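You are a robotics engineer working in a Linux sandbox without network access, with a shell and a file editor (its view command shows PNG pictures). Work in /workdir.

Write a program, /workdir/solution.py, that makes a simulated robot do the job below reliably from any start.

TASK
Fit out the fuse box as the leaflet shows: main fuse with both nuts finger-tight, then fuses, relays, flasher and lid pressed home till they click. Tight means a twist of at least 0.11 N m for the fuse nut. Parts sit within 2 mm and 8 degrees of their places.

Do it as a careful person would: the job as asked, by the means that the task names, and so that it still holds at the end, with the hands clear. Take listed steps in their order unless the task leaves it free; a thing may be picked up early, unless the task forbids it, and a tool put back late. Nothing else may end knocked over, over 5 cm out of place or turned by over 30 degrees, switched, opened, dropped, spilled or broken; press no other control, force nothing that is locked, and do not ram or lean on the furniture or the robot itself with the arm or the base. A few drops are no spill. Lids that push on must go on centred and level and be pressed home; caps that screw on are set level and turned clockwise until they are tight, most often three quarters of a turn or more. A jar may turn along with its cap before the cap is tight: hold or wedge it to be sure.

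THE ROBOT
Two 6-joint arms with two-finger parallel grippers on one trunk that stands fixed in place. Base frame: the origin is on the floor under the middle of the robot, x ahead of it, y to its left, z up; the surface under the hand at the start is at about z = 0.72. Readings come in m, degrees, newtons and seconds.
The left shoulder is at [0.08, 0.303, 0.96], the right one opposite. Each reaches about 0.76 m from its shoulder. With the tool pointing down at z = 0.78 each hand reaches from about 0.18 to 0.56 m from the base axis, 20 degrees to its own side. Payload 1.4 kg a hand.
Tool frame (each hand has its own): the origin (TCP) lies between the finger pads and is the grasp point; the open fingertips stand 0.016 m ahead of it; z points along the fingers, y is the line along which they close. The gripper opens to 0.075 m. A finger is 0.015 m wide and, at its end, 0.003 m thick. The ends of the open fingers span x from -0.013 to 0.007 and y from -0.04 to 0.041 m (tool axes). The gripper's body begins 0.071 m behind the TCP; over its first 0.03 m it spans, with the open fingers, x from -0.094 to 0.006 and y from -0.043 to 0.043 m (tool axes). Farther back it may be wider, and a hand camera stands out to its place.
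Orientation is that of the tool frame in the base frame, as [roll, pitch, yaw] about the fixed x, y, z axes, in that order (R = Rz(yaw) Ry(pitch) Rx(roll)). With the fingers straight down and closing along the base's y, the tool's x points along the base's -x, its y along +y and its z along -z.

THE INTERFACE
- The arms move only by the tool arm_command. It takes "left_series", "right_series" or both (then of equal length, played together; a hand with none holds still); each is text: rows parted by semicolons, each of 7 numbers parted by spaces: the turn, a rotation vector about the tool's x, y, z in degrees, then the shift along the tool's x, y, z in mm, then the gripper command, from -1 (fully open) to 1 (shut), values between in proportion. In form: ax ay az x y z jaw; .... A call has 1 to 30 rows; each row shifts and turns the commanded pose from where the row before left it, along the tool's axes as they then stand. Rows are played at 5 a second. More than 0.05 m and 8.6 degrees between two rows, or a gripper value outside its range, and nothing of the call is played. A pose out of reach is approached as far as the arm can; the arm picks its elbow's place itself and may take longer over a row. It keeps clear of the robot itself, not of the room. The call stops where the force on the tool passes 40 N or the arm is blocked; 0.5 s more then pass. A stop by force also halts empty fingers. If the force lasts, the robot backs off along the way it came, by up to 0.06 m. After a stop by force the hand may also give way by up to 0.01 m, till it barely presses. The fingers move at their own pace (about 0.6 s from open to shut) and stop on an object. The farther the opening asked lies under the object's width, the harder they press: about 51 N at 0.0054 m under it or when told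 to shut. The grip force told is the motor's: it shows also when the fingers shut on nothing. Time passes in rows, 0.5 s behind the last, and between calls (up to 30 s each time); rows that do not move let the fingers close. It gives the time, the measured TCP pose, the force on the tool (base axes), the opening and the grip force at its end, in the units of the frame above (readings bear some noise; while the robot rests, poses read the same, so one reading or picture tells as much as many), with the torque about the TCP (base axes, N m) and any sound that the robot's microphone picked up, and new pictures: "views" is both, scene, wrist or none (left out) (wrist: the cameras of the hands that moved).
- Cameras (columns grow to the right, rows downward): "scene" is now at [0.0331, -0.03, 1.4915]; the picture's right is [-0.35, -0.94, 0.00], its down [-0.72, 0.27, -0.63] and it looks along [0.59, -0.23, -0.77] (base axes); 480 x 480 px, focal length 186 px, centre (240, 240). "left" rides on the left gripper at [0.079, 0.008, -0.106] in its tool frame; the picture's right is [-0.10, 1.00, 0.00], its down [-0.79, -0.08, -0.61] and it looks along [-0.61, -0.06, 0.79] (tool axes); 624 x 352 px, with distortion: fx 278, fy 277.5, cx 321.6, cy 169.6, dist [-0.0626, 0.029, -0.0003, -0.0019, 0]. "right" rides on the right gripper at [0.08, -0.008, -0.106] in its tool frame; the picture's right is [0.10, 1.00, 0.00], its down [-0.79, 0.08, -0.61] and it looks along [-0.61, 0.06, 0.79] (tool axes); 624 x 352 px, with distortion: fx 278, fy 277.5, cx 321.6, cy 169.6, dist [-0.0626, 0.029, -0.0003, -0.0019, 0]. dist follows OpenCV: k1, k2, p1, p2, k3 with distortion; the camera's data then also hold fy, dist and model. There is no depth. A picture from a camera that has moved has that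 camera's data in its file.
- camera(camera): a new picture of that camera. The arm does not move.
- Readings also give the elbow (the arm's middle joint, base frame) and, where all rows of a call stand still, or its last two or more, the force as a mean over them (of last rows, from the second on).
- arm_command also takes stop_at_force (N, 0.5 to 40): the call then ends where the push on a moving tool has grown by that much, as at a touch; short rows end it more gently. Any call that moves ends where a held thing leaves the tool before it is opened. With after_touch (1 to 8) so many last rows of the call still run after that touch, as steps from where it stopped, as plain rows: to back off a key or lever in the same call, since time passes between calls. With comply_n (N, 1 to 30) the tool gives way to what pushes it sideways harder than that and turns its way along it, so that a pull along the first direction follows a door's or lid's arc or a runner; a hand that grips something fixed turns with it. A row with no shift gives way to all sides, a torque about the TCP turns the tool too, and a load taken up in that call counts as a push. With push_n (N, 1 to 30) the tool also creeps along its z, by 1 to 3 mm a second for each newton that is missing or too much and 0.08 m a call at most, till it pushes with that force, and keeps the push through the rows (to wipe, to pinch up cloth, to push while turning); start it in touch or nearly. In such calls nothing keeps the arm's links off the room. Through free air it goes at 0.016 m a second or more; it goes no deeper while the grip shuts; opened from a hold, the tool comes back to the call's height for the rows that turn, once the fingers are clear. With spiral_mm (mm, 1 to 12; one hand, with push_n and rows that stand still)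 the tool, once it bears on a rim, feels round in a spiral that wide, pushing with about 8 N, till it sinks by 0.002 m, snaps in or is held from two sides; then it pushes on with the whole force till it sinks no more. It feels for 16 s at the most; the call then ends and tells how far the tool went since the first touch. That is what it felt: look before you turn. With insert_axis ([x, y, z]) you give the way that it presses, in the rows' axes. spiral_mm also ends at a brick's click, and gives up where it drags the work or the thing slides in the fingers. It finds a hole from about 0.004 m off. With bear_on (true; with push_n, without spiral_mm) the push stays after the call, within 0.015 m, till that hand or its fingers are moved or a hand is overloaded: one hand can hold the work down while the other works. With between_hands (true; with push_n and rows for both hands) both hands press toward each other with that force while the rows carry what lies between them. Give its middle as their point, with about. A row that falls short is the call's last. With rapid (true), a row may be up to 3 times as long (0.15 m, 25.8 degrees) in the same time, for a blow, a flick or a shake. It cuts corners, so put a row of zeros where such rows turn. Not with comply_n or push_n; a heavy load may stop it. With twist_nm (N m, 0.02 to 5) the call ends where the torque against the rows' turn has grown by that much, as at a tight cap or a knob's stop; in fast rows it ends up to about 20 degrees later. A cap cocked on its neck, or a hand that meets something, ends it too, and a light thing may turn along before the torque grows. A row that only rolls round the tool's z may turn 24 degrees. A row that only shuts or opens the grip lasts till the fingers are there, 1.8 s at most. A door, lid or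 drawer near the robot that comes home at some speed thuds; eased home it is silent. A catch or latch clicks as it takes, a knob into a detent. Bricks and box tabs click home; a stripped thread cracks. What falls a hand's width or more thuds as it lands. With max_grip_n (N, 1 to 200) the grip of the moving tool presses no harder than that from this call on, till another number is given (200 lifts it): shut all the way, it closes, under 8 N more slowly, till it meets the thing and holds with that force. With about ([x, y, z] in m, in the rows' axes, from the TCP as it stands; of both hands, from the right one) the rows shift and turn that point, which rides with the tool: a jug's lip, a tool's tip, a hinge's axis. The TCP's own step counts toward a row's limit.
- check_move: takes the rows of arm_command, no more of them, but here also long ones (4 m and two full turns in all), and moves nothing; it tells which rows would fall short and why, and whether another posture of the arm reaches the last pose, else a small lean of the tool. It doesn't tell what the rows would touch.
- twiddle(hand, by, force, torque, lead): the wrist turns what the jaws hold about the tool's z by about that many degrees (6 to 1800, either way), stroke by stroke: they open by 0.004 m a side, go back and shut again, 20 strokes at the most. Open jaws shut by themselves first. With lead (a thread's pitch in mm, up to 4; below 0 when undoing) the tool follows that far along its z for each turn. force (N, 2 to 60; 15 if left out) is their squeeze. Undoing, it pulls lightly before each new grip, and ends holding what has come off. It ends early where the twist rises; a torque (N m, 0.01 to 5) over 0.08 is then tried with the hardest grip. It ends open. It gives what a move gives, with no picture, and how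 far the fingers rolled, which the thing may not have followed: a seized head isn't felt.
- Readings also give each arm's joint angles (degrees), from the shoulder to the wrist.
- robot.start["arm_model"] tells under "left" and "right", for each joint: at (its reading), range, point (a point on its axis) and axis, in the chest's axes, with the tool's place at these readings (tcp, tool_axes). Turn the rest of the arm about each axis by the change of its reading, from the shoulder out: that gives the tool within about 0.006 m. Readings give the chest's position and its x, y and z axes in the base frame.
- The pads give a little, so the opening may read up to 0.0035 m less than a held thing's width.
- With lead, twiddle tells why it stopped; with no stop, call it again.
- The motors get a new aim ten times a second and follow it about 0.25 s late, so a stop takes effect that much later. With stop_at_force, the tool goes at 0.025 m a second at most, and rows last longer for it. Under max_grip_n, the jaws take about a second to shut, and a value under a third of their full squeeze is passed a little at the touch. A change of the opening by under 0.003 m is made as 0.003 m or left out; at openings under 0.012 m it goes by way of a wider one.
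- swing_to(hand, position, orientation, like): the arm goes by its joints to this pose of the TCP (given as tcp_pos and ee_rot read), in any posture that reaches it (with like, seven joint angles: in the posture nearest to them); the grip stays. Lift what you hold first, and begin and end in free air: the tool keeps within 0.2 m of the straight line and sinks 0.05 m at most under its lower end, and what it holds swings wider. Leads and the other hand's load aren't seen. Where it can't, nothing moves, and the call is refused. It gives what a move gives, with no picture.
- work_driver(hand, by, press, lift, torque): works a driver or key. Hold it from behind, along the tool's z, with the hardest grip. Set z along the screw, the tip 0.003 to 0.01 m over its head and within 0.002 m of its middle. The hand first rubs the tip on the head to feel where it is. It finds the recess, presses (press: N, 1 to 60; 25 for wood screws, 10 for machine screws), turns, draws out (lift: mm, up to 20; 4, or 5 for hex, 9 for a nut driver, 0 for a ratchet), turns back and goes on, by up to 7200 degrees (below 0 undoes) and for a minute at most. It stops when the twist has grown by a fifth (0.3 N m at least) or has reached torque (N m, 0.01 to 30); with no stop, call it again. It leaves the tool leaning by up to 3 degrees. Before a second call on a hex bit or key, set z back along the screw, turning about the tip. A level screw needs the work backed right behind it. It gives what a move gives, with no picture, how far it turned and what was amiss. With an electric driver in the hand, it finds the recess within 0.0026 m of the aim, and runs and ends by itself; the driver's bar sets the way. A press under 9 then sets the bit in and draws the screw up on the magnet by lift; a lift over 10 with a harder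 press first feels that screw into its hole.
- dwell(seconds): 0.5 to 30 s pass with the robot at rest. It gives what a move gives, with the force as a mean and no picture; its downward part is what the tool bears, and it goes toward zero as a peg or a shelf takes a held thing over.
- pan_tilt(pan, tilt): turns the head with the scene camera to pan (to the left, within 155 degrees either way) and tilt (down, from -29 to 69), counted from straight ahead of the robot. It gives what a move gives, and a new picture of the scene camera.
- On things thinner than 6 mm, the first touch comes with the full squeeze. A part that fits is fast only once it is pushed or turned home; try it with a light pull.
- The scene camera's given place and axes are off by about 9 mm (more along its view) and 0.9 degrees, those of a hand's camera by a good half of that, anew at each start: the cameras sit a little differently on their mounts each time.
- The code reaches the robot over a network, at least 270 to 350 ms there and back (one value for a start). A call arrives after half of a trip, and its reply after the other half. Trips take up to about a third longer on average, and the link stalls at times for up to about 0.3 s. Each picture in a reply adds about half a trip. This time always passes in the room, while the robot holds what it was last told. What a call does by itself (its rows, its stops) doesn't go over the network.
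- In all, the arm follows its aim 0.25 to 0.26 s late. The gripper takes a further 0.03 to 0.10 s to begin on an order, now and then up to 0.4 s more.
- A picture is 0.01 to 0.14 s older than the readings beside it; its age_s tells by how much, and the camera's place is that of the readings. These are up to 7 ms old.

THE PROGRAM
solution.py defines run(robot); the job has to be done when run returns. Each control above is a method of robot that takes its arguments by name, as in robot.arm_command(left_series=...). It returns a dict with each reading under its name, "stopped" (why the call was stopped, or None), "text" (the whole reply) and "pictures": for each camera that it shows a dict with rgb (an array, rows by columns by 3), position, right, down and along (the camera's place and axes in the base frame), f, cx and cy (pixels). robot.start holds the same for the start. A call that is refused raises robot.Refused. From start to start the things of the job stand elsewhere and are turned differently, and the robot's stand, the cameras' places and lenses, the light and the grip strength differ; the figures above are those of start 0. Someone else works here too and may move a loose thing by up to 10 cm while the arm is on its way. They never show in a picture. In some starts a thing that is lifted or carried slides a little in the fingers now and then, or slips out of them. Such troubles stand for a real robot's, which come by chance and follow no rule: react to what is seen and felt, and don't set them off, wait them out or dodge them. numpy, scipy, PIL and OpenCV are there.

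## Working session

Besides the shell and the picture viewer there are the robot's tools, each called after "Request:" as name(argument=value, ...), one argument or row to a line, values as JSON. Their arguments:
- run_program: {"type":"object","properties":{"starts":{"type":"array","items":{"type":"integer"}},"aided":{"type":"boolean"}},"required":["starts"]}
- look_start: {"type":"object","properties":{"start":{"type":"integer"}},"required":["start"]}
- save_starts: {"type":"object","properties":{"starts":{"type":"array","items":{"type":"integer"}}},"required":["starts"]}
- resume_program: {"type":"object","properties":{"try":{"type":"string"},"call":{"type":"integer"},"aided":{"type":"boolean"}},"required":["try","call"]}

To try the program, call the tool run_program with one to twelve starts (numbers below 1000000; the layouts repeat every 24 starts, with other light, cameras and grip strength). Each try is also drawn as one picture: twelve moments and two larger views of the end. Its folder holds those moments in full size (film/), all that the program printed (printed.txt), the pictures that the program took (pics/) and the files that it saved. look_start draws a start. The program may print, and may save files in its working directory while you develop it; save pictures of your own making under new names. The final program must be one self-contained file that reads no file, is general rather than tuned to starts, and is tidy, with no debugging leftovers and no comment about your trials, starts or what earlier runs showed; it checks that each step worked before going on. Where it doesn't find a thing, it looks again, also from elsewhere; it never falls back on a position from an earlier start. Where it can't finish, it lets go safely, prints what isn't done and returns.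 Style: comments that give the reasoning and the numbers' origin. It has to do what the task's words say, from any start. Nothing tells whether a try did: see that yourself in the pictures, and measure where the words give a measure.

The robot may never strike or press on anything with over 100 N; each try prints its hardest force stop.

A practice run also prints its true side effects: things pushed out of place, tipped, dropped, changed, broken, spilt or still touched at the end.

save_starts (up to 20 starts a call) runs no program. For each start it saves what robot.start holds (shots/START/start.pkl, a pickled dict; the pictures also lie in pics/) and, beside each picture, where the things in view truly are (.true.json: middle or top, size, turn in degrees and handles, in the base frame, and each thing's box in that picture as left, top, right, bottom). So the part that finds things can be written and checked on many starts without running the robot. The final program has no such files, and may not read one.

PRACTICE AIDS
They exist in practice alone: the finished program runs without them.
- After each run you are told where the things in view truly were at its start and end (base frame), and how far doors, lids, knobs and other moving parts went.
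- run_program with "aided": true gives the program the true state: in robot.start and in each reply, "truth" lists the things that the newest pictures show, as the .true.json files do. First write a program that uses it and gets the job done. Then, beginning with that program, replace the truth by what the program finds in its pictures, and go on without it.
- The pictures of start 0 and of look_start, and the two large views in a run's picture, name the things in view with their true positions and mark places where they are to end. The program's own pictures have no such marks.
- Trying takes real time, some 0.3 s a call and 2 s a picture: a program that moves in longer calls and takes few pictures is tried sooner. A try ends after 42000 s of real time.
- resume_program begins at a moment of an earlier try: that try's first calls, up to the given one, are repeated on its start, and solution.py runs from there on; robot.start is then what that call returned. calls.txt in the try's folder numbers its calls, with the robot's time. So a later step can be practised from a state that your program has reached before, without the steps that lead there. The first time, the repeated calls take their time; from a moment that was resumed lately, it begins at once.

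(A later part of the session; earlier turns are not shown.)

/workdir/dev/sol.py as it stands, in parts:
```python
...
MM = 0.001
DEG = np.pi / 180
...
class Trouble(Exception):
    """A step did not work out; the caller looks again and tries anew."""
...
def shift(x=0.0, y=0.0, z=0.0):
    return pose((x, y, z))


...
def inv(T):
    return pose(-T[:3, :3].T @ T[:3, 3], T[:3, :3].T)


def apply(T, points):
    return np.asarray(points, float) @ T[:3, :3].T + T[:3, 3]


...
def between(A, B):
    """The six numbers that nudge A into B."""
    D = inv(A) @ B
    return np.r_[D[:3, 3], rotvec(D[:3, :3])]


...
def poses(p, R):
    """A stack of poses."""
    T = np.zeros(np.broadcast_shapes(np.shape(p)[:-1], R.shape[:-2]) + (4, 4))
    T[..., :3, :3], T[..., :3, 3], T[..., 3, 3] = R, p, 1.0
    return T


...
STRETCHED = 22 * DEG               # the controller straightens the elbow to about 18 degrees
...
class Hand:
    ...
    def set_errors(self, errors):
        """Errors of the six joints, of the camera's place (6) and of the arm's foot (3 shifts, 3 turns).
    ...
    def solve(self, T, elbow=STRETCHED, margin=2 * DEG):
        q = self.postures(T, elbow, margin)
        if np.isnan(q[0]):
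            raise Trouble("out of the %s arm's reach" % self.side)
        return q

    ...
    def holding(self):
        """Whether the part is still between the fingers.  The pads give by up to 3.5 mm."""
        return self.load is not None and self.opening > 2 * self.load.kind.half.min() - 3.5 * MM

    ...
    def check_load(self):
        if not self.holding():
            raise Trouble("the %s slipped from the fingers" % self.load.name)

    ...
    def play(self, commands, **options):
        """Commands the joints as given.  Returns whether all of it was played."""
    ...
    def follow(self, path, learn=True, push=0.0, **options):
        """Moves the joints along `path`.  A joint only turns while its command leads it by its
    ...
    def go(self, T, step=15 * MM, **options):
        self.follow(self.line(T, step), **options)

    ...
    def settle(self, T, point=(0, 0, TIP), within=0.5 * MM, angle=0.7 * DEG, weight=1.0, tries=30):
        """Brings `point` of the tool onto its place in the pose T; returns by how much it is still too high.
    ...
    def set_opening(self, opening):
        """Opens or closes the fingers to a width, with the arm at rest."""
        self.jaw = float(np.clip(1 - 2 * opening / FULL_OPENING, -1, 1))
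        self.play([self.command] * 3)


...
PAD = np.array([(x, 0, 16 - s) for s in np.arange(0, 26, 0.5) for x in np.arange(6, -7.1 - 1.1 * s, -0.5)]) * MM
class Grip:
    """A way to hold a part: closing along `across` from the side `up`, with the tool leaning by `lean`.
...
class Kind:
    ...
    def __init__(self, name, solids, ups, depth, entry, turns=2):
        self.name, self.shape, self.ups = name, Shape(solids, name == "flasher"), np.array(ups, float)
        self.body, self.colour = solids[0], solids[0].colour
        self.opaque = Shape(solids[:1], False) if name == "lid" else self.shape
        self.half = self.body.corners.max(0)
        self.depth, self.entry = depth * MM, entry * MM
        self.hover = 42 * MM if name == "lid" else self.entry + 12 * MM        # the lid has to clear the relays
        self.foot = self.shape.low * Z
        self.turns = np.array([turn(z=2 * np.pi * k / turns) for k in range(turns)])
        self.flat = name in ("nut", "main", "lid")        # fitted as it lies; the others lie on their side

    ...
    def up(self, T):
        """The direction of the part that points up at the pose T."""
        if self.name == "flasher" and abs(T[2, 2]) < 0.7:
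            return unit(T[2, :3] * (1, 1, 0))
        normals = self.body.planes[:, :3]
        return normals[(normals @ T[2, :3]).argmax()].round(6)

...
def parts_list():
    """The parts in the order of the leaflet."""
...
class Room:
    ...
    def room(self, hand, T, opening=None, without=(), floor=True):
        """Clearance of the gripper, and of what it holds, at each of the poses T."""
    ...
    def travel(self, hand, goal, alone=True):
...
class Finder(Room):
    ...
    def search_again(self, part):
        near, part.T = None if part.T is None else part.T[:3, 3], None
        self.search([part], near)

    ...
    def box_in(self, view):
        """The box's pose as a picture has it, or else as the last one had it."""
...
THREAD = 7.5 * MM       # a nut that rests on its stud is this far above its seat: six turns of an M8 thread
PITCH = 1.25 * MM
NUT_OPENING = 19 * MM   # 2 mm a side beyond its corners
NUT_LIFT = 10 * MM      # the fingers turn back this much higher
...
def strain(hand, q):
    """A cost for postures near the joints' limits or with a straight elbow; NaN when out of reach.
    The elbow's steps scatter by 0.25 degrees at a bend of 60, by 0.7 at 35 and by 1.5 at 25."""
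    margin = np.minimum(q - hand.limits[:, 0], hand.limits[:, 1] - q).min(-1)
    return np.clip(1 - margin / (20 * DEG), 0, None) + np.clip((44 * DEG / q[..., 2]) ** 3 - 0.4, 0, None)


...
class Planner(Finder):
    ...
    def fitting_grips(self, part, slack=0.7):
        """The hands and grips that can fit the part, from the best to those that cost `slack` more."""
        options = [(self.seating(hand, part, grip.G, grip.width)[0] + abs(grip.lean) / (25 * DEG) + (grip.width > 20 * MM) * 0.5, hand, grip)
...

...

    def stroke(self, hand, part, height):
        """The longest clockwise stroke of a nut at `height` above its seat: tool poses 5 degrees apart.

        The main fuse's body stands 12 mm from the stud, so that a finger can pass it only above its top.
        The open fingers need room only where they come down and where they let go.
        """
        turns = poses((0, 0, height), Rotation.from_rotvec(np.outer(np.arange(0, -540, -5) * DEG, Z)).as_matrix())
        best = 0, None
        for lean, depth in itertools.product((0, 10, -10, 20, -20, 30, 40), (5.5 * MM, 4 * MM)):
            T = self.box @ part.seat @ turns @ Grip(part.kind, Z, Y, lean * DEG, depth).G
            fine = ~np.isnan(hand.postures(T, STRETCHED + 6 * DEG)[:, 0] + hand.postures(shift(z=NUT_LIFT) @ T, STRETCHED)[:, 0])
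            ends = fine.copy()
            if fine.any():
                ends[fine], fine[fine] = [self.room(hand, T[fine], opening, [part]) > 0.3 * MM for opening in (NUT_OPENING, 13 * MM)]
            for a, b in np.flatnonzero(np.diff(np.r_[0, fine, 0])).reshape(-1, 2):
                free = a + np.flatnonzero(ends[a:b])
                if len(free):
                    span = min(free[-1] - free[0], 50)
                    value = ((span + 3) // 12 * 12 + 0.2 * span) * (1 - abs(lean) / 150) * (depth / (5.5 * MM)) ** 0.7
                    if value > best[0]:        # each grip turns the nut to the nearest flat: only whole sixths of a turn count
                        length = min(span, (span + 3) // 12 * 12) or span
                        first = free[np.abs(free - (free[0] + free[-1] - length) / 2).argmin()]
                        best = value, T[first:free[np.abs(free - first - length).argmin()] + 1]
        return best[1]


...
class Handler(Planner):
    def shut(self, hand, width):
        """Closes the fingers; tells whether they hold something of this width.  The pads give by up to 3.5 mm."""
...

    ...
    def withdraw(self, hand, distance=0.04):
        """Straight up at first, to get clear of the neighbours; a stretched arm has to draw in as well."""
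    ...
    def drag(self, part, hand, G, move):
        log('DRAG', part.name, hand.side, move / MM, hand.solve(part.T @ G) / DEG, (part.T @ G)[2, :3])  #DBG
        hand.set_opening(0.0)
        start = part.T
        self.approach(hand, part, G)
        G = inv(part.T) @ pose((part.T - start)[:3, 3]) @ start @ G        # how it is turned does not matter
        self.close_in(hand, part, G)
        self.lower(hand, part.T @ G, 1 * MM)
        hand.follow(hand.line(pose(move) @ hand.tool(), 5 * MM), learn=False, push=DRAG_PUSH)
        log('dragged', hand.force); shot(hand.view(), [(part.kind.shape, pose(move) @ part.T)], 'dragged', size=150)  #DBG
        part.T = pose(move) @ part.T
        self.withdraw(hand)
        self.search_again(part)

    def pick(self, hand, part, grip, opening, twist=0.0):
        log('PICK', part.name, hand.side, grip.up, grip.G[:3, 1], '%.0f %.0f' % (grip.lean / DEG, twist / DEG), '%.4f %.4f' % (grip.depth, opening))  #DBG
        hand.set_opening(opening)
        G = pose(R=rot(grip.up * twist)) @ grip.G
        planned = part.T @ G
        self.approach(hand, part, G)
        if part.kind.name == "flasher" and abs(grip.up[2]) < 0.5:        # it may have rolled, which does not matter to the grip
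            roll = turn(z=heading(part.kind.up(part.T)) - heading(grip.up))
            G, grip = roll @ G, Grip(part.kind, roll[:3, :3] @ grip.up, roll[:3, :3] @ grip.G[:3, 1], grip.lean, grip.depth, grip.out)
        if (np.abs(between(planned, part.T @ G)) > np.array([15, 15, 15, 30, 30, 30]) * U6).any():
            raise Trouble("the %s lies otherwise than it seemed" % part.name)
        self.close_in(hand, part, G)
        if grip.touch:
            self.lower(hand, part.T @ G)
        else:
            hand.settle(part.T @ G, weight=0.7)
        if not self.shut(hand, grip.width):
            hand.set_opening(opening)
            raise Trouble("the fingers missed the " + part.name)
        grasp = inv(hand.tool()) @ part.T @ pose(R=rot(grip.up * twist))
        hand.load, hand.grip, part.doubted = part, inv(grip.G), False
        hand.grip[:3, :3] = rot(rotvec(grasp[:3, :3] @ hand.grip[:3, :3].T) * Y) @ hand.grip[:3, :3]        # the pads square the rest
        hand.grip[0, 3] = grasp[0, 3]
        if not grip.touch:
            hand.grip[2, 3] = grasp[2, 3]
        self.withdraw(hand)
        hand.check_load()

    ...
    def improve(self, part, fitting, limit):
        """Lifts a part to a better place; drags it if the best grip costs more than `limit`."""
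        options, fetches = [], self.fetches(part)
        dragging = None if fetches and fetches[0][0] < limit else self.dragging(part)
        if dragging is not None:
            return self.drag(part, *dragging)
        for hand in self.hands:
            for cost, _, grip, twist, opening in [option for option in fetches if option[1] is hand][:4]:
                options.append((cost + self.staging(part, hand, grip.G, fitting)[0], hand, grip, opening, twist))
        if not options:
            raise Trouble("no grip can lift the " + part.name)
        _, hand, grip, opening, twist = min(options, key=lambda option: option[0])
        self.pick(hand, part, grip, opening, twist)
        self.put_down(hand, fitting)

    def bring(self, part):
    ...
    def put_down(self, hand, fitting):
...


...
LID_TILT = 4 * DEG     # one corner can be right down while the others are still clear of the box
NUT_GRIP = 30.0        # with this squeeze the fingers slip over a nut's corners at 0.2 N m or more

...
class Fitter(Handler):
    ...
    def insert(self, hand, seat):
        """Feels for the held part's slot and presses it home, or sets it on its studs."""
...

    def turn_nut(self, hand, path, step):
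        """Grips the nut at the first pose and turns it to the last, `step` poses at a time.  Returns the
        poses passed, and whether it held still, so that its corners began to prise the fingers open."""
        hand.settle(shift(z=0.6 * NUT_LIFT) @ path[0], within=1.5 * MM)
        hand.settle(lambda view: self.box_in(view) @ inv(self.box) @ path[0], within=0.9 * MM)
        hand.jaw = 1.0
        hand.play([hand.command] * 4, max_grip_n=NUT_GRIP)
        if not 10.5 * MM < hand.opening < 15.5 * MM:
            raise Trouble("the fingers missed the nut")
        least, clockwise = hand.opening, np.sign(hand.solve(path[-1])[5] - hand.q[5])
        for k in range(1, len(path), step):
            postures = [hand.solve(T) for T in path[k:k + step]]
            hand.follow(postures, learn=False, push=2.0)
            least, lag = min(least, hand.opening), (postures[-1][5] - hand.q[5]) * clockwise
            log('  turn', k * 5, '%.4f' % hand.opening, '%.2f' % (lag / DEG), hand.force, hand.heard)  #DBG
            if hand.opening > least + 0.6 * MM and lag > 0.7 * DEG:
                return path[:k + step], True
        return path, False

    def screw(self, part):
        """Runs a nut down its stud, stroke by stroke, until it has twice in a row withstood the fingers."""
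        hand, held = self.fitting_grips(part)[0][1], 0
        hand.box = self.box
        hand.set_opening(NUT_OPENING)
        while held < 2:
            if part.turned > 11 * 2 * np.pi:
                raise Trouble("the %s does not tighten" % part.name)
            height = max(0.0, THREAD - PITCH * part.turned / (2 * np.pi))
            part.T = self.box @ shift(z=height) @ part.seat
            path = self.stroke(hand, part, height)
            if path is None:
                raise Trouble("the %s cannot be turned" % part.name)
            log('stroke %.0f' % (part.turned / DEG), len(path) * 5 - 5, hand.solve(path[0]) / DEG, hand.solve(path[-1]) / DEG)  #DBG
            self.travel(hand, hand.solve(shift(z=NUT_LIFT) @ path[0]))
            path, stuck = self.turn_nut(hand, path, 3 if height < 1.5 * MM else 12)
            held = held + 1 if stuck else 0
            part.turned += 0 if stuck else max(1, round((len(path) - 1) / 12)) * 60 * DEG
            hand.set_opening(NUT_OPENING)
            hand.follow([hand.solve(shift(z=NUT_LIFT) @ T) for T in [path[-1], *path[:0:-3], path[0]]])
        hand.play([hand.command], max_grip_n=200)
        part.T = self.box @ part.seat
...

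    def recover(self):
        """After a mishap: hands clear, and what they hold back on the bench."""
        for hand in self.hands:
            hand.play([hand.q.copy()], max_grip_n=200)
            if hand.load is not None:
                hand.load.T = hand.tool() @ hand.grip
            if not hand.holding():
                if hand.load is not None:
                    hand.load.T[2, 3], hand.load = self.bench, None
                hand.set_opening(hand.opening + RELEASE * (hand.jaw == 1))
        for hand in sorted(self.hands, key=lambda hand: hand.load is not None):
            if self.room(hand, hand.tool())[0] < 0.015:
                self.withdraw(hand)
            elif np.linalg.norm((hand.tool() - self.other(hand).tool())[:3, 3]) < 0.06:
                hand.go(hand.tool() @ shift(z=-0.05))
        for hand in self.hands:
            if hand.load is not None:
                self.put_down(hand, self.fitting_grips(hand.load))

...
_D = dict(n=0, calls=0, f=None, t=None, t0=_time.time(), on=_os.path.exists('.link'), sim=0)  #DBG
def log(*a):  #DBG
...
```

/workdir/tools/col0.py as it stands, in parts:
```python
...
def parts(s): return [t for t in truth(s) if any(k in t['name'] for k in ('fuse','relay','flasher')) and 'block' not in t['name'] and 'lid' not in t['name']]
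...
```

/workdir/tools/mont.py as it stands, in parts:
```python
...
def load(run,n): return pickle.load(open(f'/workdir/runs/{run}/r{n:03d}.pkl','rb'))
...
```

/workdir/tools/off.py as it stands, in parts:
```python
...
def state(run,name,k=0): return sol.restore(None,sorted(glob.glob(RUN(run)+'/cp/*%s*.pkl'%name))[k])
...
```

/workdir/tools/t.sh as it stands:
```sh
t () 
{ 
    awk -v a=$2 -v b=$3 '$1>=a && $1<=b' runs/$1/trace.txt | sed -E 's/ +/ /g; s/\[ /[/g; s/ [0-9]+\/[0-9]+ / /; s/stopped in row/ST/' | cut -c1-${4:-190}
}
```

```bash
cd /workdir; for s in 12 16 3; do echo == $s; grep -E "stroke|  turn|TROUBLE|RESULT" runs/036_start$s/log.txt | sed -E 's/ +/ /g' | cut -c1-120 | tail -42; done
```

```text
== 12
[288 88 619] RESULT main fuse
[502 208 976] stroke 0 110 [ 18.3 75.2 32.8 53.26 56.62 -53.98] [ 31.77 74.48 34.36 51.57 125.72 55.98]
[518 219 1009] turn 5 0.0121 0.20 [-4.4 -1. 3.4] 
[519 219 1013] turn 65 0.0121 0.56 [-1.8 -2.1 -0.5] 
[521 219 1020] stroke 120 110 [ 18.3 75.23 32.84 53.19 56.62 -53.98] [ 31.77 74.51 34.39 51.5 125.72 55.98]
[538 227 1051] turn 5 0.0121 0.39 [-2.1 -0.1 4.6] 
[539 227 1055] turn 65 0.0121 0.48 [-2.6 -4.3 0.9] 
[541 227 1062] stroke 240 110 [ 18.3 75.26 32.87 53.13 56.62 -53.98] [ 31.77 74.54 34.43 51.44 125.72 55.98]
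[552 231 1083] turn 5 0.0121 0.06 [-2.1 -0.2 1.9] 
[553 231 1087] turn 65 0.0121 0.70 [-0.6 -1.1 -0.3] 
[555 231 1094] stroke 360 110 [ 18.32 75.2 32.73 53.31 56.62 -53.96] [ 31.76 74.48 34.29 51.62 125.71 55.96]
[573 242 1128] turn 5 0.0122 0.08 [1.8 1.6 1. ] 
[574 242 1132] turn 65 0.0122 0.56 [ 1.8 1.1 -1.5] 
[576 242 1139] stroke 480 110 [ 18.32 75.23 32.77 53.25 56.62 -53.96] [ 31.76 74.51 34.33 51.56 125.71 55.97]
[591 249 1168] turn 5 0.0121 -0.03 [-0.2 1.4 0.7] 
[592 249 1171] turn 65 0.0121 0.25 [-0.5 -2. 0.2] 
[594 249 1178] stroke 600 110 [ 18.32 75.27 32.8 53.18 56.62 -53.96] [ 31.76 74.54 34.36 51.5 125.71 55.97]
[605 254 1199] turn 5 0.0120 0.20 [-1.9 -0.1 1.7] 
[606 254 1202] turn 65 0.0120 0.18 [-1.2 -1.8 0.7] 
[608 254 1209] stroke 720 110 [ 18.32 75.3 32.84 53.12 56.62 -53.96] [ 31.76 74.58 34.39 51.43 125.71 55.97]
[624 265 1239] turn 5 0.0122 -0.02 [0.2 1.8 2.3] 
[625 265 1243] turn 65 0.0122 0.20 [0.1 0.4 1.1] 
[627 265 1250] stroke 840 45 [ 21.79 75.79 29.71 54.28 71.07 -38.1 ] [25.31 68.24 46.6 37.89 93.6 5.92]
[643 276 1280] turn 5 0.0122 0.26 [2.2 2.2 3.1] 
[645 276 1285] stroke 900 60 [ 18.3 75.43 33.05 52.78 56.61 -53.98] [25.58 58.28 70.96 13.46 94.49 5.79]
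[670 287 1330] turn 5 0.0121 -0.01 [1.3 0.4 2.2] 
[672 287 1336] stroke 960 60 [ 18.3 75.45 33.07 52.74 56.61 -53.98] [25.58 58.3 70.97 13.43 94.49 5.79]
[688 298 1366] turn 5 0.0118 0.39 [-0.5 -0.6 3.9] 
[690 298 1372] stroke 1020 60 [ 18.3 75.47 33.09 52.71 56.61 -53.98] [25.58 58.32 70.97 13.4 94.49 5.79]
[703 305 1396] turn 5 0.0121 0.18 [-0.1 0.3 4.2] 
[705 305 1401] stroke 1080 60 [ 18.3 75.48 33.1 52.68 56.61 -53.98] [25.58 58.35 70.98 13.37 94.49 5.79]
[729 316 1445] turn 5 0.0120 -0.04 [-0.5 0.6 2.9] 
[731 316 1450] stroke 1140 60 [ 18.3 75.5 33.12 52.65 56.61 -53.98] [25.58 58.37 70.98 13.34 94.49 5.79]
[751 327 1485] TROUBLE the fingers missed the nut 
[757 327 1495] stroke 1140 60 [ 18.3 75.5 33.12 52.65 56.61 -53.98] [25.58 58.37 70.98 13.34 94.49 5.79]
[774 338 1527] turn 5 0.0122 -0.21 [-0.9 -0.4 1.6] 
[776 338 1532] stroke 1200 60 [ 18.3 75.51 33.13 52.62 56.61 -53.98] [25.58 58.39 70.99 13.31 94.49 5.79]
== 16
[508 152 1211] turn 20 0.0120 0.43 [-0.4 -1. 0.4] 
[509 152 1214] turn 35 0.0120 0.62 [ 0.2 -0.7 0.4] 
[510 152 1216] turn 50 0.0120 0.42 [-1.1 -0.1 -0.9] 
[511 152 1218] turn 65 0.0120 0.52 [-0.4 -0.5 -0.1] 
[512 152 1220] turn 80 0.0120 0.41 [ 1. -0.5 -0.4] 
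[513 152 1223] turn 95 0.0120 0.42 [-2.3 1. 4.6] 
[514 152 1225] turn 110 0.0120 0.77 [-1.5 1.5 3.6] 
[515 152 1228] turn 125 0.0120 0.75 [-1.2 1.2 2.1] 
[516 152 1230] turn 140 0.0120 0.62 [0.5 0.9 1.6] 
[517 152 1232] turn 155 0.0120 0.52 [1. 2.2 1.2] 
[518 152 1235] turn 170 0.0120 0.49 [0.2 0.6 3. ] 
[521 152 1245] stroke 2160 180 [ 0.71 50.78 81.44 51.41 50.6 -104.48] [ 21.79 51.18 80.4 52.79 129.1 102.8 ]
[530 155 1264] turn 5 0.0120 0.20 [ 1. -1. 1.6] 
[531 155 1266] turn 20 0.0120 0.39 [0. 0.5 0.3] 
[532 155 1268] turn 35 0.0120 0.52 [-1.3 0. 1. ] 
[533 155 1271] turn 50 0.0123 1.18 [-1.1 -1.3 0.4] 
[535 155 1274] TROUBLE the right arm was stopped: stopped in row 6 (right hand): the held thing left the tool; the comma
[541 155 1285] stroke 2160 180 [ 0.71 50.78 81.44 51.41 50.6 -104.48] [ 21.79 51.18 80.4 52.79 129.1 102.8 ]
[551 159 1308] turn 5 0.0138 0.82 [0.4 0. 1.6] 
[553 159 1313] stroke 2160 180 [ 0.71 50.78 81.44 51.41 50.6 -104.48] [ 21.79 51.18 80.4 52.79 129.1 102.8 ]
[565 166 1336] turn 5 0.0138 1.02 [ 1.1 -1.4 2.2] 
[569 166 1344] RESULT left nut
[635 183 1477] stroke 0 235 [ 10.47 38.45 99.38 37.45 89.94 -111.72] [ -0.49 38.11 100.11 37.12 90.06 112.32]
[645 188 1501] turn 5 0.0123 0.83 [ 1.6 -1.2 0.3] 
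[646 188 1505] turn 65 0.0123 0.53 [ 0.2 -0.6 -0.3] 
[647 188 1509] turn 125 0.0123 0.37 [-0.1 -1.3 0.8] 
[648 188 1513] turn 185 0.0123 0.40 [-0.6 -0.5 0.4] 
[651 188 1525] stroke 240 235 [ 10.47 38.55 99.43 37.3 89.94 -111.72] [ -0.49 38.21 100.16 36.97 90.06 112.32]
[661 193 1547] turn 5 0.0123 0.45 [ 2.2 -0.3 1.1] 
[662 193 1552] turn 65 0.0123 0.45 [ 2.7 -0.1 3.5] 
[663 193 1556] turn 125 0.0123 0.26 [1.2 0.1 0.6] 
[664 193 1560] turn 185 0.0123 0.73 [ 1.2 -0.3 2. ] 
[667 193 1572] stroke 480 240 [ 14.29 36.4 106.15 29.01 99.37 -113.16] [ -4.53 36.88 105.48 29.55 80.55 108.56]
[677 197 1594] turn 5 0.0123 0.32 [ 1.9 -0.5 0.8] 
[678 197 1598] turn 65 0.0123 0.26 [2.3 0.2 1.4] 
[679 197 1602] turn 125 0.0123 0.57 [ 1.1 -0.7 0.4] 
[680 197 1606] turn 185 0.0123 0.87 [0.2 0.7 1.6] 
[683 197 1618] stroke 720 240 [ 14.29 36.51 106.19 28.85 99.37 -113.16] [ -4.53 36.99 105.52 29.4 80.55 108.56]
[692 200 1638] turn 5 0.0120 0.52 [1.2 0.5 1.6] 
[693 200 1642] turn 65 0.0123 0.19 [ 1.8 -0.7 0.3] 
[694 200 1647] turn 125 0.0120 0.42 [ 1.7 -0.8 1.2] 
[695 200 1651] turn 185 0.0120 0.66 [-0.8 -0.9 0.9] 
== 3
[653 173 1452] turn 20 0.0121 0.47 [-0.5 0. 0.6] 
[654 173 1454] turn 35 0.0121 0.28 [ 0. -0.2 0.4] 
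[655 173 1456] turn 50 0.0121 0.48 [-0.9 -0.6 -0.4] 
[656 173 1459] turn 65 0.0121 0.48 [-0.8 -1.1 0.5] 
[657 173 1461] turn 80 0.0121 0.46 [-0.6 -0.6 -1.3] 
[658 173 1463] turn 95 0.0121 0.59 [-1.7 1. 1.7] 
[659 173 1466] turn 110 0.0121 0.61 [-0.6 0.3 0.9] 
[660 173 1468] turn 125 0.0121 0.52 [-1.4 -0.3 -0.1] 
[661 173 1470] turn 140 0.0121 0.50 [-1.1 1.1 -0.6] 
[662 173 1473] turn 155 0.0121 0.67 [-0.1 0.5 0.2] 
[663 173 1475] turn 170 0.0121 0.40 [-1. -1. 1.] 
[664 173 1477] turn 185 0.0121 0.33 [ 0. -1. 1.4] 
[667 173 1487] stroke 2040 185 [ 20.39 60.86 62.23 63.29 51.9 -101.39] [ 39.49 62.82 58.24 67.6 129.88 109.71]
[675 175 1504] turn 5 0.0121 0.26 [ 1.2 -0.2 1.6] 
[676 175 1507] turn 20 0.0121 0.48 [0.3 0.2 0.6] 
[677 175 1509] turn 35 0.0121 0.51 [ 0.5 -0.7 0. ] 
[678 175 1511] turn 50 0.0121 0.58 [-1.1 0. 0.4] 
[679 175 1514] turn 65 0.0121 0.32 [-1.3 -0.8 -0.3] 
[680 175 1516] turn 80 0.0121 0.47 [-0.5 1.4 -1.1] 
[681 175 1518] turn 95 0.0121 0.44 [-3.1 -0.4 0.6] 
[682 175 1520] turn 110 0.0121 0.61 [-1.9 -0.1 1. ] 
[683 175 1523] turn 125 0.0121 0.50 [-1.8 -1.4 1.4] 
[684 175 1525] turn 140 0.0121 0.66 [-1.3 -0.3 0.5] 
[685 175 1527] turn 155 0.0121 0.31 [-1.8 -1.1 -1.1] 
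[686 175 1530] turn 170 0.0121 0.92 [-1.7 -1.2 -1.9] 
[687 175 1532] turn 185 0.0121 1.35 [-1.5 -1.8 -1.2] 
[690 175 1542] stroke 2220 190 [ 23.98 56.82 66.99 57.78 61.29 -95.73] [ 35.83 60.17 60.47 65.36 120.14 109.34]
[701 181 1563] turn 5 0.0125 1.10 [ 3.1 -0.6 2.9] 
[703 181 1566] TROUBLE the right arm was stopped: stopped in row 4 (right hand): the held thing left the tool; the comma
[709 181 1577] stroke 2220 190 [ 23.98 56.82 66.99 57.78 61.29 -95.73] [ 35.83 60.17 60.47 65.36 120.14 109.34]
[718 185 1597] turn 5 0.0129 1.44 [0.4 0.4 1. ] 
[719 185 1599] turn 20 0.0137 1.03 [ 1. -1.1 0.4] 
[721 185 1604] stroke 2220 190 [ 23.98 56.82 66.99 57.78 61.29 -95.73] [ 35.83 60.17 60.47 65.36 120.14 109.34]
[728 187 1620] turn 5 0.0125 1.32 [-0.2 -1.3 2.2] 
[730 187 1623] TROUBLE the right arm was stopped: stopped in row 5 (right hand): the held thing left the tool; the comma
[736 187 1634] stroke 2220 190 [ 23.98 56.82 66.99 57.78 61.29 -95.73] [ 35.83 60.17 60.47 65.36 120.14 109.34]
[746 192 1654] turn 5 0.0129 1.10 [ 0.2 -0.1 2.4] 
[747 192 1656] turn 20 0.0137 1.26 [ 0.3 -0.7 0.1] 
[749 192 1661] stroke 2220 190 [ 23.98 56.82 66.99 57.78 61.29 -95.73] [ 35.83 60.17 60.47 65.36 120.14 109.34]
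[757 195 1678] turn 5 0.0129 1.53 [-1.5 -1.6 -0.8] 
[758 195 1680] turn 20 0.0137 1.04 [-0.9 -0.1 0.2] 
[762 195 1688] RESULT left nut
```

```bash
cd /workdir; source tools/t.sh; t 036_start3 699 706 260; t 036_start3 727 731 260;  t 036_start16 532 536 260; t 036_start12 746 752 200
```

```text
699 1558.4 send r tip [474.27 -65.51 762.42] q [24.02 56.8 66.89 58.09 61.37 -95.91] F [-1.6 -0.3 0.1] M [0. -0.01 0.02] op 0.0191 0.1 
700 1560.7 send r tip [474.63 -65.45 762.44] q [24.01 56.79 66.9 58.01 61.36 -95.9 ] F [-1.84 -0.27 -0.2 ] M [0.05 -0.07 0.01] op 0.0121 28.5 
701 1563.0 send r tip [476.51 -65.53 762.9 ] q [23.99 51.4 77.09 44.82 61.58 -79.47] F [3.1 -0.6 2.9] M [0.02 0.09 0.22] op 0.0125 31.2 
702 1565.2 send r tip [477.29 -68.04 768.18] q [24.18 46.08 86.08 33.1 63.92 -63. ] F [-2.6 -0.8 2.6] M [0.03 0.02 -0.03] op 0.0 23.5 ST 4 (right hand): the held thing left the tool; the commanded pose is now the measured one stopped in row 4 (right hand): the
703 1566.3 rebase r tip [477.58 -68.56 768.14] q [24.11 46.09 86.09 33.11 63.91 -63.09] F [-0.4 -0.1 2.1] M [0.04 0. -0.01] op 0.0 23.7 
704 1567.4 send l tip [248.01 359.09 936.89] q [-13.47 -10.6 119.93 67.32 87.77 -28.11] F [1.5 -0.7 0.2] M [0.03 -0.01 -0.02] op 0.0371 0.1 
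705 1568.9 send l tip [248.01 359.09 936.89] q [-13.47 -10.6 119.93 67.32 87.77 -28.11] F [0.49 -0.08 -0.2 ] M [0.02 0.01 -0.02] op 0.0371 0.0 
706 1570.0 send r tip [477.52 -68.64 768.17] q [24.1 46.08 86.1 33.12 63.91 -63.09] F [-0.2 -0.1 1.5] M [0. -0.04 0. ] op 0.0 23.9 
727 1617.3 send r tip [475.26 -65.83 762.92] q [23.91 56.88 66.61 58.24 61.31 -95.86] F [1.43 0.55 0.68] M [-0.1 0.03 -0.05] op 0.0121 30.0 
728 1619.5 send r tip [475.92 -64.96 762.89] q [24.01 51.17 77.58 44.4 61.38 -79.7 ] F [-0.2 -1.3 2.2] M [0.03 0.07 0.24] op 0.0125 31.7 
729 1621.7 send r tip [477.19 -67.66 768.38] q [24.21 45.91 86.41 32.5 63.99 -61.58] F [-1.4 0.2 2.1] M [0. -0.02 0.02] op 0.0 2.6 ST 5 (right hand): the held thing left the tool; the commanded pose is now the measured one stopped in row 5 (right hand): the he
730 1622.7 rebase r tip [477.36 -67.95 768.37] q [24.17 45.91 86.41 32.49 64.01 -61.5 ] F [-1. -0.4 2.6] M [0.01 -0.01 0.02] op 0.0 2.5 
731 1623.8 send l tip [248.04 359.21 936.52] q [-13.5 -10.59 120.01 67.22 87.78 -28.08] F [1. 0.3 1. ] M [0.02 -0.02 0. ] op 0.0371 0.1 
532 1268.4 send r tip [499.88 -215.96 761.33] q [2.78 33.52 115.9 -1.01 59.28 -47.3 ] F [-1.3 0. 1. ] M [-0.06 -0.01 0.05] op 0.012 27.8 
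533 1270.8 send r tip [499.7 -216.66 761.11] q [4.99 30.92 122.19 -11.81 67.69 -31.27] F [-1.1 -1.3 0.4] M [0. -0.04 0.21] op 0.0123 30.1 
534 1273.0 send r tip [497.45 -219.22 767.08] q [7.81 28. 126.1 -16.79 78.7 -14.91] F [-4.2 -0.1 4.6] M [0.02 -0.03 -0.01] op 0.0 0.5 ST 6 (right hand): the held thing left the tool; the commanded pose is now the measured one stopped in row 6 (right hand): the
535 1274.1 rebase r tip [497.49 -219.52 767.08] q [7.77 28. 126.1 -16.79 78.72 -14.89] F [-2.3 -0.4 5. ] M [-0.02 0.02 -0.01] op 0.0 0.5 
536 1275.3 send l tip [251.78 360.8 936.25] q [-10.47 -8.79 118.63 68.1 92.98 -26.7 ] F [0.6 0.2 0.6] M [0. 0. 0.02] op 0.0291 0.0 
746 1476.3 send r tip [598.93 -60.91 770.3 ] q [17.23 74.82 33.11 53.2 57.1 -54.41] F [2.7 0.8 0.5] M [-0.01 0.01 -0.01] op 0.019 0.1 
747 1478.2 send r tip [596.89 -58.06 764.68] q [17.58 75.54 32.83 53.12 57.16 -54.41] F [-3.8 0. -0.1] M [-0.01 -0.03 -0.02] op 0.019 0.0 
748 1480.0 send r tip [599.39 -61.76 768.02] q [17.17 75.2 32.81 53.22 57.19 -54.38] F [-3.3 -0.4 0.1] M [-0.01 0. 0.05] op 0.019 0.0 
749 1481.5 send r tip [595.53 -58.92 765.35] q [17.52 75.18 33.38 53.17 57.11 -54.41] F [-0.3 0. 0.8] M [-0.03 -0.01 0.03] op 0.0191 0.6 
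750 1482.9 send r tip [603.49 -59.44 774.48] q [17.27 75.17 31.58 53.49 57.19 -54.4 ] F [-0.4 -0.3 -0.1] M [0.02 -0.06 0.01] op 0.019 0.1 
751 1485.2 send r tip [599.08 -59.22 771.44] q [17.3 75.08 32.39 53.6 56.79 -54.33] F [3.13 0.45 3.03] M [-0.04 0.05 -0.01] op 0.0001 0.1 
752 1486.2 send l tip [251.64 359.6 936.83] q [-9.9 -4.98 115.8 71.4 92.9 -26.5 ] F [-0.6 0.6 -0.7] M [0.01 0.03 0.02] op 0.029 0.3 
```

```bash
cd /workdir; tools/ed <<'E'
cut('s7', '    def stroke(self, hand, part, height):', None, '''    def stroke(self, hand, part, height):
        """The best clockwise stroke of a nut at `height` above its seat: tool poses 5 degrees apart.

        The main fuse's body stands 12 mm from the stud, so that a finger can pass it only above its top.
        The open fingers need room only where they come down and where they let go.  Each grip turns the
        nut to the nearest flat, so only whole sixths of a turn count.  In the end a deep grip counts most.
        """
        turns = poses((0, 0, height), Rotation.from_rotvec(np.outer(np.arange(0, -600, -5) * DEG, Z)).as_matrix())
        first, last = np.triu_indices(len(turns), 9)
        sixths = np.minimum((last - first + 3) // 12, 4 if height > 0.3 * MM else 1)
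        gain, best = sixths - 0.04 * np.abs(last - first - 12 * sixths), (0, None)
        for lean, depth in itertools.product((0, 10, -10, 20, -20, 30, 40, 48), (6.5, 5.3, 4.0)):
            T = self.box @ part.seat @ turns @ Grip(part.kind, Z, Y, lean * DEG, depth * MM).G
            cost = strain(hand, hand.postures(T, STRETCHED + 6 * DEG)) + 0 * strain(hand, hand.postures(shift(z=NUT_LIFT) @ T, STRETCHED))
            fine, ends = cost < 9, cost < 9
            if fine.any():
                ends[fine], fine[fine] = [self.room(hand, T[fine], opening, [part]) > 0.3 * MM for opening in (NUT_OPENING, 13 * MM)]
                blocked = np.cumsum(~fine)
                value = gain * depth * (1 - abs(lean) / 150) / (1 + 0.7 * cost[first] + 0.2 * cost[last])
                value[~(ends[first] & ends[last] & (blocked[first] == blocked[last]))] = 0
                k = value.argmax()
                if value[k] > best[0]:
                    best = value[k], T[first[k]:last[k] + 1]
        return best[1]
''')
sub('s9', '''NUT_GRIP = 30.0        # with this squeeze the fingers slip over a nut's corners at 0.2 N m or more''',
'''NUT_GRIP = 40.0        # N; a nut's flats are 7.2 mm long, so its corners prise the fingers open at 0.29 N m
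STROKES = 60           # six turns in the shortest strokes, and some to spare''')
cut('s9', '    def turn_nut(self', '    def recover(self', '''    def turn_nut(self, hand, path, step):
        """Grips the nut at the first pose and turns it to the last, `step` poses at a time.  Returns the
        poses passed, and whether it held still.  The wrist lags by a degree for 0.17 N m, and by up to
        0.9 degrees from its own friction."""
        hand.settle(shift(z=0.6 * NUT_LIFT) @ path[0], within=1.5 * MM)
        hand.settle(lambda view: self.box_in(view) @ inv(self.box) @ path[0], within=0.9 * MM)
        hand.jaw = 1.0
        hand.play([hand.command] * 4, max_grip_n=NUT_GRIP)
        least, clockwise = hand.opening, np.sign(hand.solve(path[-1])[5] - hand.q[5])
        for k in range(1, len(path), step):
            postures = [hand.solve(T) for T in path[k:k + step]]
            try:
                if not 10.5 * MM < hand.opening < 15.5 * MM:
                    raise Trouble("the fingers are off the nut")
                hand.follow(postures, learn=False, push=2.0)
            except Trouble:
                log('  OFF the nut', k * 5, hand.opening, hand.stop)  #DBG
                return path[:k], False
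            least, lag = min(least, hand.opening), (postures[-1][5] - hand.q[5]) * clockwise
            log('  turn', k * 5, '%.4f' % hand.opening, '%.2f' % (lag / DEG), hand.force, hand.moment[2], hand.heard)  #DBG
            if lag > (0.7 if hand.opening > least + 0.6 * MM else 1.6) * DEG:
                return path[:k + step], True
        return path, False

    def screw(self, part):
        """Runs a nut down its stud, stroke by stroke, until it has twice in a row withstood the fingers."""
        hand, held = self.fitting_grips(part)[0][1], 0
        hand.box = self.box
        hand.set_opening(NUT_OPENING)
        for _ in range(STROKES):
            height = max(0.0, THREAD - PITCH * part.turned / (2 * np.pi))
            part.T = self.box @ shift(z=height) @ part.seat
            path = self.stroke(hand, part, height)
            if held == 2 or path is None or part.turned > 11 * 2 * np.pi:
                break
            log('stroke %.0f' % (part.turned / DEG), len(path) * 5 - 5, hand.solve(path[0]) / DEG, hand.solve(path[-1]) / DEG)  #DBG
            self.travel(hand, hand.solve(shift(z=NUT_LIFT) @ path[0]))
            path, stuck = self.turn_nut(hand, path, 2 if height < 1 * MM else 12)
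            sixths = 0 if stuck else round((len(path) - 1) / 12)
            held = 0 if sixths else held + stuck
            part.turned += sixths * 60 * DEG
            hand.set_opening(NUT_OPENING)
            hand.follow([hand.solve(shift(z=NUT_LIFT) @ T) for T in [path[-1], *path[:0:-3], path[0]]])
        hand.play([hand.command], max_grip_n=200)
        self.withdraw(hand, 0.02)
        if held < 2:
            raise Trouble("the %s does not tighten" % part.name)

''')
sub('s8', '''    def pick(self, hand, part, grip, opening, twist=0.0):
''', '''    def pick(self, hand, part, grip, opening, twist=0.0, anyhow=False):
        """Lifts a part; returns whether it is held as planned.  If `anyhow`, another hold will do as well."""
''', '''        if not self.shut(hand, grip.width):
            hand.set_opening(opening)
            raise Trouble("the fingers missed the " + part.name)
''', '''        planned = self.shut(hand, grip.width)
        if not (planned or anyhow and part.kind.thinnest < hand.opening < opening - 2 * MM):
            hand.set_opening(opening)
            raise Trouble("the fingers missed the " + part.name)
''', '''        self.withdraw(hand)
        hand.check_load()

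''', '''        self.withdraw(hand)
        hand.check_load()
        return planned

''', '''        planned = part.T @ G
''', '''        expected = part.T @ G
''', 'between(planned, part.T @ G)', 'between(expected, part.T @ G)',
'''        self.pick(hand, part, grip, opening, twist)
        self.put_down(hand, fitting)
''', '''        planned = self.pick(hand, part, grip, opening, twist, anyhow=True)
        self.put_down(hand, fitting)
        if not planned or twist or part.kind.up(part.T) @ grip.up < 0.9:        # it may have turned or toppled
            self.search_again(part)
''')
sub('s2', '''        """Whether the part is still between the fingers.  The pads give by up to 3.5 mm."""
        return self.load is not None and self.opening > 2 * self.load.kind.half.min() - 3.5 * MM''',
'''        return self.load is not None and self.opening > self.load.kind.thinnest''')
sub('s3k', '''        self.half = self.body.corners.max(0)
''', '''        self.half = self.body.corners.max(0)
        self.thinnest = 2 * self.half.min() - 3.5 * MM        # the least opening of fingers that hold it: the pads give
''')
E
cat tools/off.py | head -40; tools/story 04[12] 'TROUBLE|RESULT|DRAG|PICK|LAY' 130 | grep -A14 start23 | tail -32
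```

```text
import sys,glob,pickle,re,time;sys.path[:0]=['/workdir/dev','/workdir/tools']
from sol import *
import sol
from mont import mont
def RUN(r): return sorted(glob.glob('/workdir/runs/'+r+('' if 'start' in r else '_*')))[-1]
def state(run,name,k=0): return sol.restore(None,sorted(glob.glob(RUN(run)+'/cp/*%s*.pkl'%name))[k])
def views(r,run,ns):
    V=[]
    for n in ns:
        v=load_view(RUN(run),n)
        if v.side=='scene': continue
        v.hand=r.hands[v.side=='right'];V.append(v)
    return V
def survey_of(run):
    """state after calibration and the first survey's views"""
    if run.startswith('017'):
        import smos
        V,box,H=smos.survey_views(RUN(run))
        class Rb: start=pickle.load(open(RUN(run)+'/start.pkl','rb'))
        r=Fitter(Rb); r.hands=[H['left'],H['right']]; r.box=box
        for v in V: v.free=v.free.copy()
        return r,V
    L=open(RUN(run)+'/log.txt').read().splitlines(); k=[i for i,l in enumerate(L) if 'checkpoint calibrated' in l][0]
    a=int(L[k].split()[1]); b=int([l for l in L[k:] if ' cand ' in l][0].split()[1])
    r=state(run,'calibrated'); r.parts=parts_list(); return r,views(r,run,range(a+1,b+1))
ALL=['017_start%d'%s for s in (3,7,9,10,11,14,16,18,19,20,23)]+['031_start%d'%s for s in (4,13,15,22)]
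def found(run):
    r,V=survey_of(run); r.leaflet,T=pickle.load(open('/workdir/dev/found%s.pkl'%run.split('start')[-1],'rb'))
    for p,t in zip(r.parts,T): p.T=t
    return r,V
== 042_start23
```

```bash
cd /workdir; tools/ed <<'E'
sub('s9', '''            height = max(0.0, THREAD - PITCH * part.turned / (2 * np.pi))
            part.T = self.box @ shift(z=height) @ part.seat
            path = self.stroke(hand, part, height)
''', '''            height = max(0.0, THREAD - PITCH * part.turned / (2 * np.pi))
            part.T, low = self.box @ shift(z=height) @ part.seat, height < 1 * MM
            path = self.stroke(hand, part, height)
''', '''2 if height < 1 * MM else 12)
            sixths = 0 if stuck else round((len(path) - 1) / 12)
''', '''2 if low else 12)
            sixths = 0 if stuck and low else round((len(path) - 1) / 12)
''')
E
cat > /tmp/a.py <<'E'
import sys; sys.path.insert(0,'/workdir/tools')
from off import *
for run in ['036_start12','036_start16','036_start3','042_start10','042_start11','036_start18']:
    r=state(run,'found')
    for h in r.hands: h.set_errors(h.errors)
    for p,n in zip(r.parts,parts_list()): p.seat=n.seat
    r.parts[0].T=r.box@r.parts[0].seat
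    for p in r.parts[1:3]:
        hand=r.fitting_grips(p)[0][1]; out=[]
        for hgt in (7.5,5,3,1,0):
            t=time.time(); path=r.stroke(hand,p,hgt*MM)
            if path is None: out.append('None'); continue
            G=inv(r.box@p.seat@shift(z=hgt*MM))@path[0]
            out.append('%d/e%.0f/d%.1f/l%.0f'%(len(path)*5-5,hand.solve(path[0])[2]/DEG,(5*MM-apply(G,PAD)[:,2].min())/MM,np.degrees(np.arccos(-G[2,2]))))
        print(run,p.name,hand.side,*out,'%.1fs'%(time.time()-t)); p.T=r.box@p.seat
E
python3 /tmp/a.py
```

```text
036_start12 left nut right 105/e54/d6.5/l48 105/e54/d4.0/l48 45/e61/d5.3/l48 45/e61/d4.0/l48 45/e45/d4.0/l48 0.9s
036_start12 right nut right 105/e62/d6.5/l40 120/e65/d6.5/l48 120/e65/d4.0/l48 45/e57/d5.3/l48 45/e57/d4.0/l48 1.4s
036_start16 left nut right 225/e92/d6.5/l10 225/e92/d5.3/l10 175/e88/d6.5/l30 175/e86/d6.5/l40 50/e87/d6.5/l20 4.5s
036_start16 right nut right 225/e99/d6.5/l10 225/e99/d5.3/l10 175/e94/d6.5/l30 165/e96/d6.5/l40 45/e92/d5.3/l40 5.0s
036_start3 left nut right 180/e74/d6.5/l0 180/e69/d6.5/l20 180/e67/d6.5/l30 180/e71/d5.3/l30 50/e74/d6.5/l20 4.9s
036_start3 right nut right 180/e84/d6.5/l0 180/e79/d6.5/l20 180/e78/d6.5/l30 170/e79/d6.5/l40 45/e82/d6.5/l48 6.9sTraceback (most recent call last):
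  File "/tmp/a.py", line 4, in <module>
    r=state(run,'found')
  File "/workdir/tools/off.py", line 6, in state
    def state(run,name,k=0): return sol.restore(None,sorted(glob.glob(RUN(run)+'/cp/*%s*.pkl'%name))[k])
                                                     ~~~~~~~~~~~~~~~~~~~~~~~~~~~~~~~~~~~~~~~~~~~~~~~^^^
IndexError: list index out of range
```

```bash
cd /workdir; tools/ed <<'E'
sub('s7', 'sixths - 0.04 * np.abs', 'sixths - 0.07 * np.abs', '''        for lean, depth in itertools.product((0, 10, -10, 20, -20, 30, 40, 48), (6.5, 5.3, 4.0)):
''', '''        for depth, lean in itertools.product((6.5, 5.3, 4.0), (0, 10, -10, 20, -20, 30, 40, 48)):
''', '''            fine, ends = cost < 9, cost < 9
            if fine.any():
''', '''            fine, ends, worth = cost < 9, cost < 9, gain * depth * (1 - abs(lean) / 150)
            if fine.any() and worth.max() > best[0]:
''', 'value = gain * depth * (1 - abs(lean) / 150) / (1', 'value = worth / (1')
E
sed -i "s/'042_start10','042_start11','036_start18'/'036_start10','036_start11','036_start18'/" /tmp/a.py; python3 /tmp/a.py
```

```text
036_start12 left nut right 105/e54/d6.5/l48 105/e54/d4.0/l48 45/e61/d5.3/l48 45/e61/d4.0/l48 45/e45/d4.0/l48 0.8s
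036_start12 right nut right 115/e65/d6.5/l48 120/e65/d6.5/l48 120/e65/d4.0/l48 45/e57/d5.3/l48 45/e57/d4.0/l48 1.6s
036_start16 left nut right 225/e92/d6.5/l10 180/e87/d6.5/l20 180/e85/d6.5/l30 175/e86/d6.5/l40 50/e87/d6.5/l20 1.9s
036_start16 right nut right 225/e99/d6.5/l10 225/e99/d5.3/l10 175/e94/d6.5/l30 165/e96/d6.5/l40 45/e92/d5.3/l40 5.2s
036_start3 left nut right 180/e74/d6.5/l0 180/e69/d6.5/l20 180/e67/d6.5/l30 180/e71/d5.3/l30 50/e74/d6.5/l20 2.6s
036_start3 right nut right 180/e84/d6.5/l0 180/e79/d6.5/l20 180/e78/d6.5/l30 170/e79/d6.5/l40 55/e79/d5.3/l40 5.3s
036_start10 left nut right 120/e60/d6.5/l20 120/e60/d6.5/l20 165/e51/d6.5/l30 165/e51/d4.0/l30 50/e60/d6.5/l40 2.5s
036_start10 right nut right 180/e61/d6.5/l10 180/e61/d6.5/l20 180/e59/d6.5/l30 170/e62/d6.5/l40 55/e62/d5.3/l40 4.5s
036_start11 left nut left 120/e60/d6.5/l30 120/e63/d6.5/l40 120/e63/d5.3/l40 165/e38/d5.3/l30 45/e100/d6.5/l48 3.0s
036_start11 right nut left 115/e61/d6.5/l40 120/e46/d6.5/l40 120/e53/d4.0/l48 45/e86/d6.5/l40 45/e85/d6.5/l40 1.9s
036_start18 left nut left 225/e119/d6.5/l20 180/e119/d6.5/l20 180/e104/d5.3/l30 170/e102/d5.3/l30 60/e143/d5.3/l40 4.5s
036_start18 right nut left 225/e103/d6.5/l10 165/e95/d6.5/l20 170/e94/d5.3/l20 180/e87/d4.0/l30 50/e111/d6.5/l20 2.9s
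```

```bash
cd /workdir; cat > dev/full.py <<'E'

_run = run
def run(robot):
    _D['limit'] = 210 * 60
    try: _run(robot)
    except _Stop: print('time')
E
tools/build dev/full.py; df -h /workdir /tmp; du -sh runs; du -sh runs/036_start3/*; free -m
```

```text
Filesystem      Size  Used Avail Use% Mounted on
/dev/vda        252G  5.1G   77G   7% /
/dev/vda        252G  5.1G   77G   7% /
3.5G	runs
20K	runs/036_start3/calls.txt
440K	runs/036_start3/cp
1.7M	runs/036_start3/film
996K	runs/036_start3/film.png
12K	runs/036_start3/h
32K	runs/036_start3/log.txt
49M	runs/036_start3/pics
4.0K	runs/036_start3/printed.txt
472K	runs/036_start3/s
136K	runs/036_start3/solution.py
124K	runs/036_start3/trace.txt
50M	runs/036_start3/v
               total        used        free      shared  buff/cache   available
Mem:            3984         357        3550          13         321        3627
Swap:              0           0           0
```

```bash
cd /workdir; tail -8 solution.py; grep -c "STROKES" solution.py; ls -d runs/04*; python3 -c "import solution"
```

```text
    if not _D['on']: return  #DBG
    _os.makedirs('h', exist_ok=True); _pk.dump(([k for k, x in KINDS.items() if x is kind][0], T, [(h.tool(), h.opening, h.load is not None) for h in r.hands]), open('h/%04d.pkl' % v.n, 'wb'))  #DBG

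_run = run
def run(robot):
    _D['limit'] = 210 * 60
    try: _run(robot)
    except _Stop: print('time')
2
runs/040_start10
runs/040_start12
runs/040_start19
runs/041_start11
runs/041_start12
runs/041_start16
runs/041_start3
runs/042_start10
runs/042_start11
runs/042_start23
runs/043_start23
```

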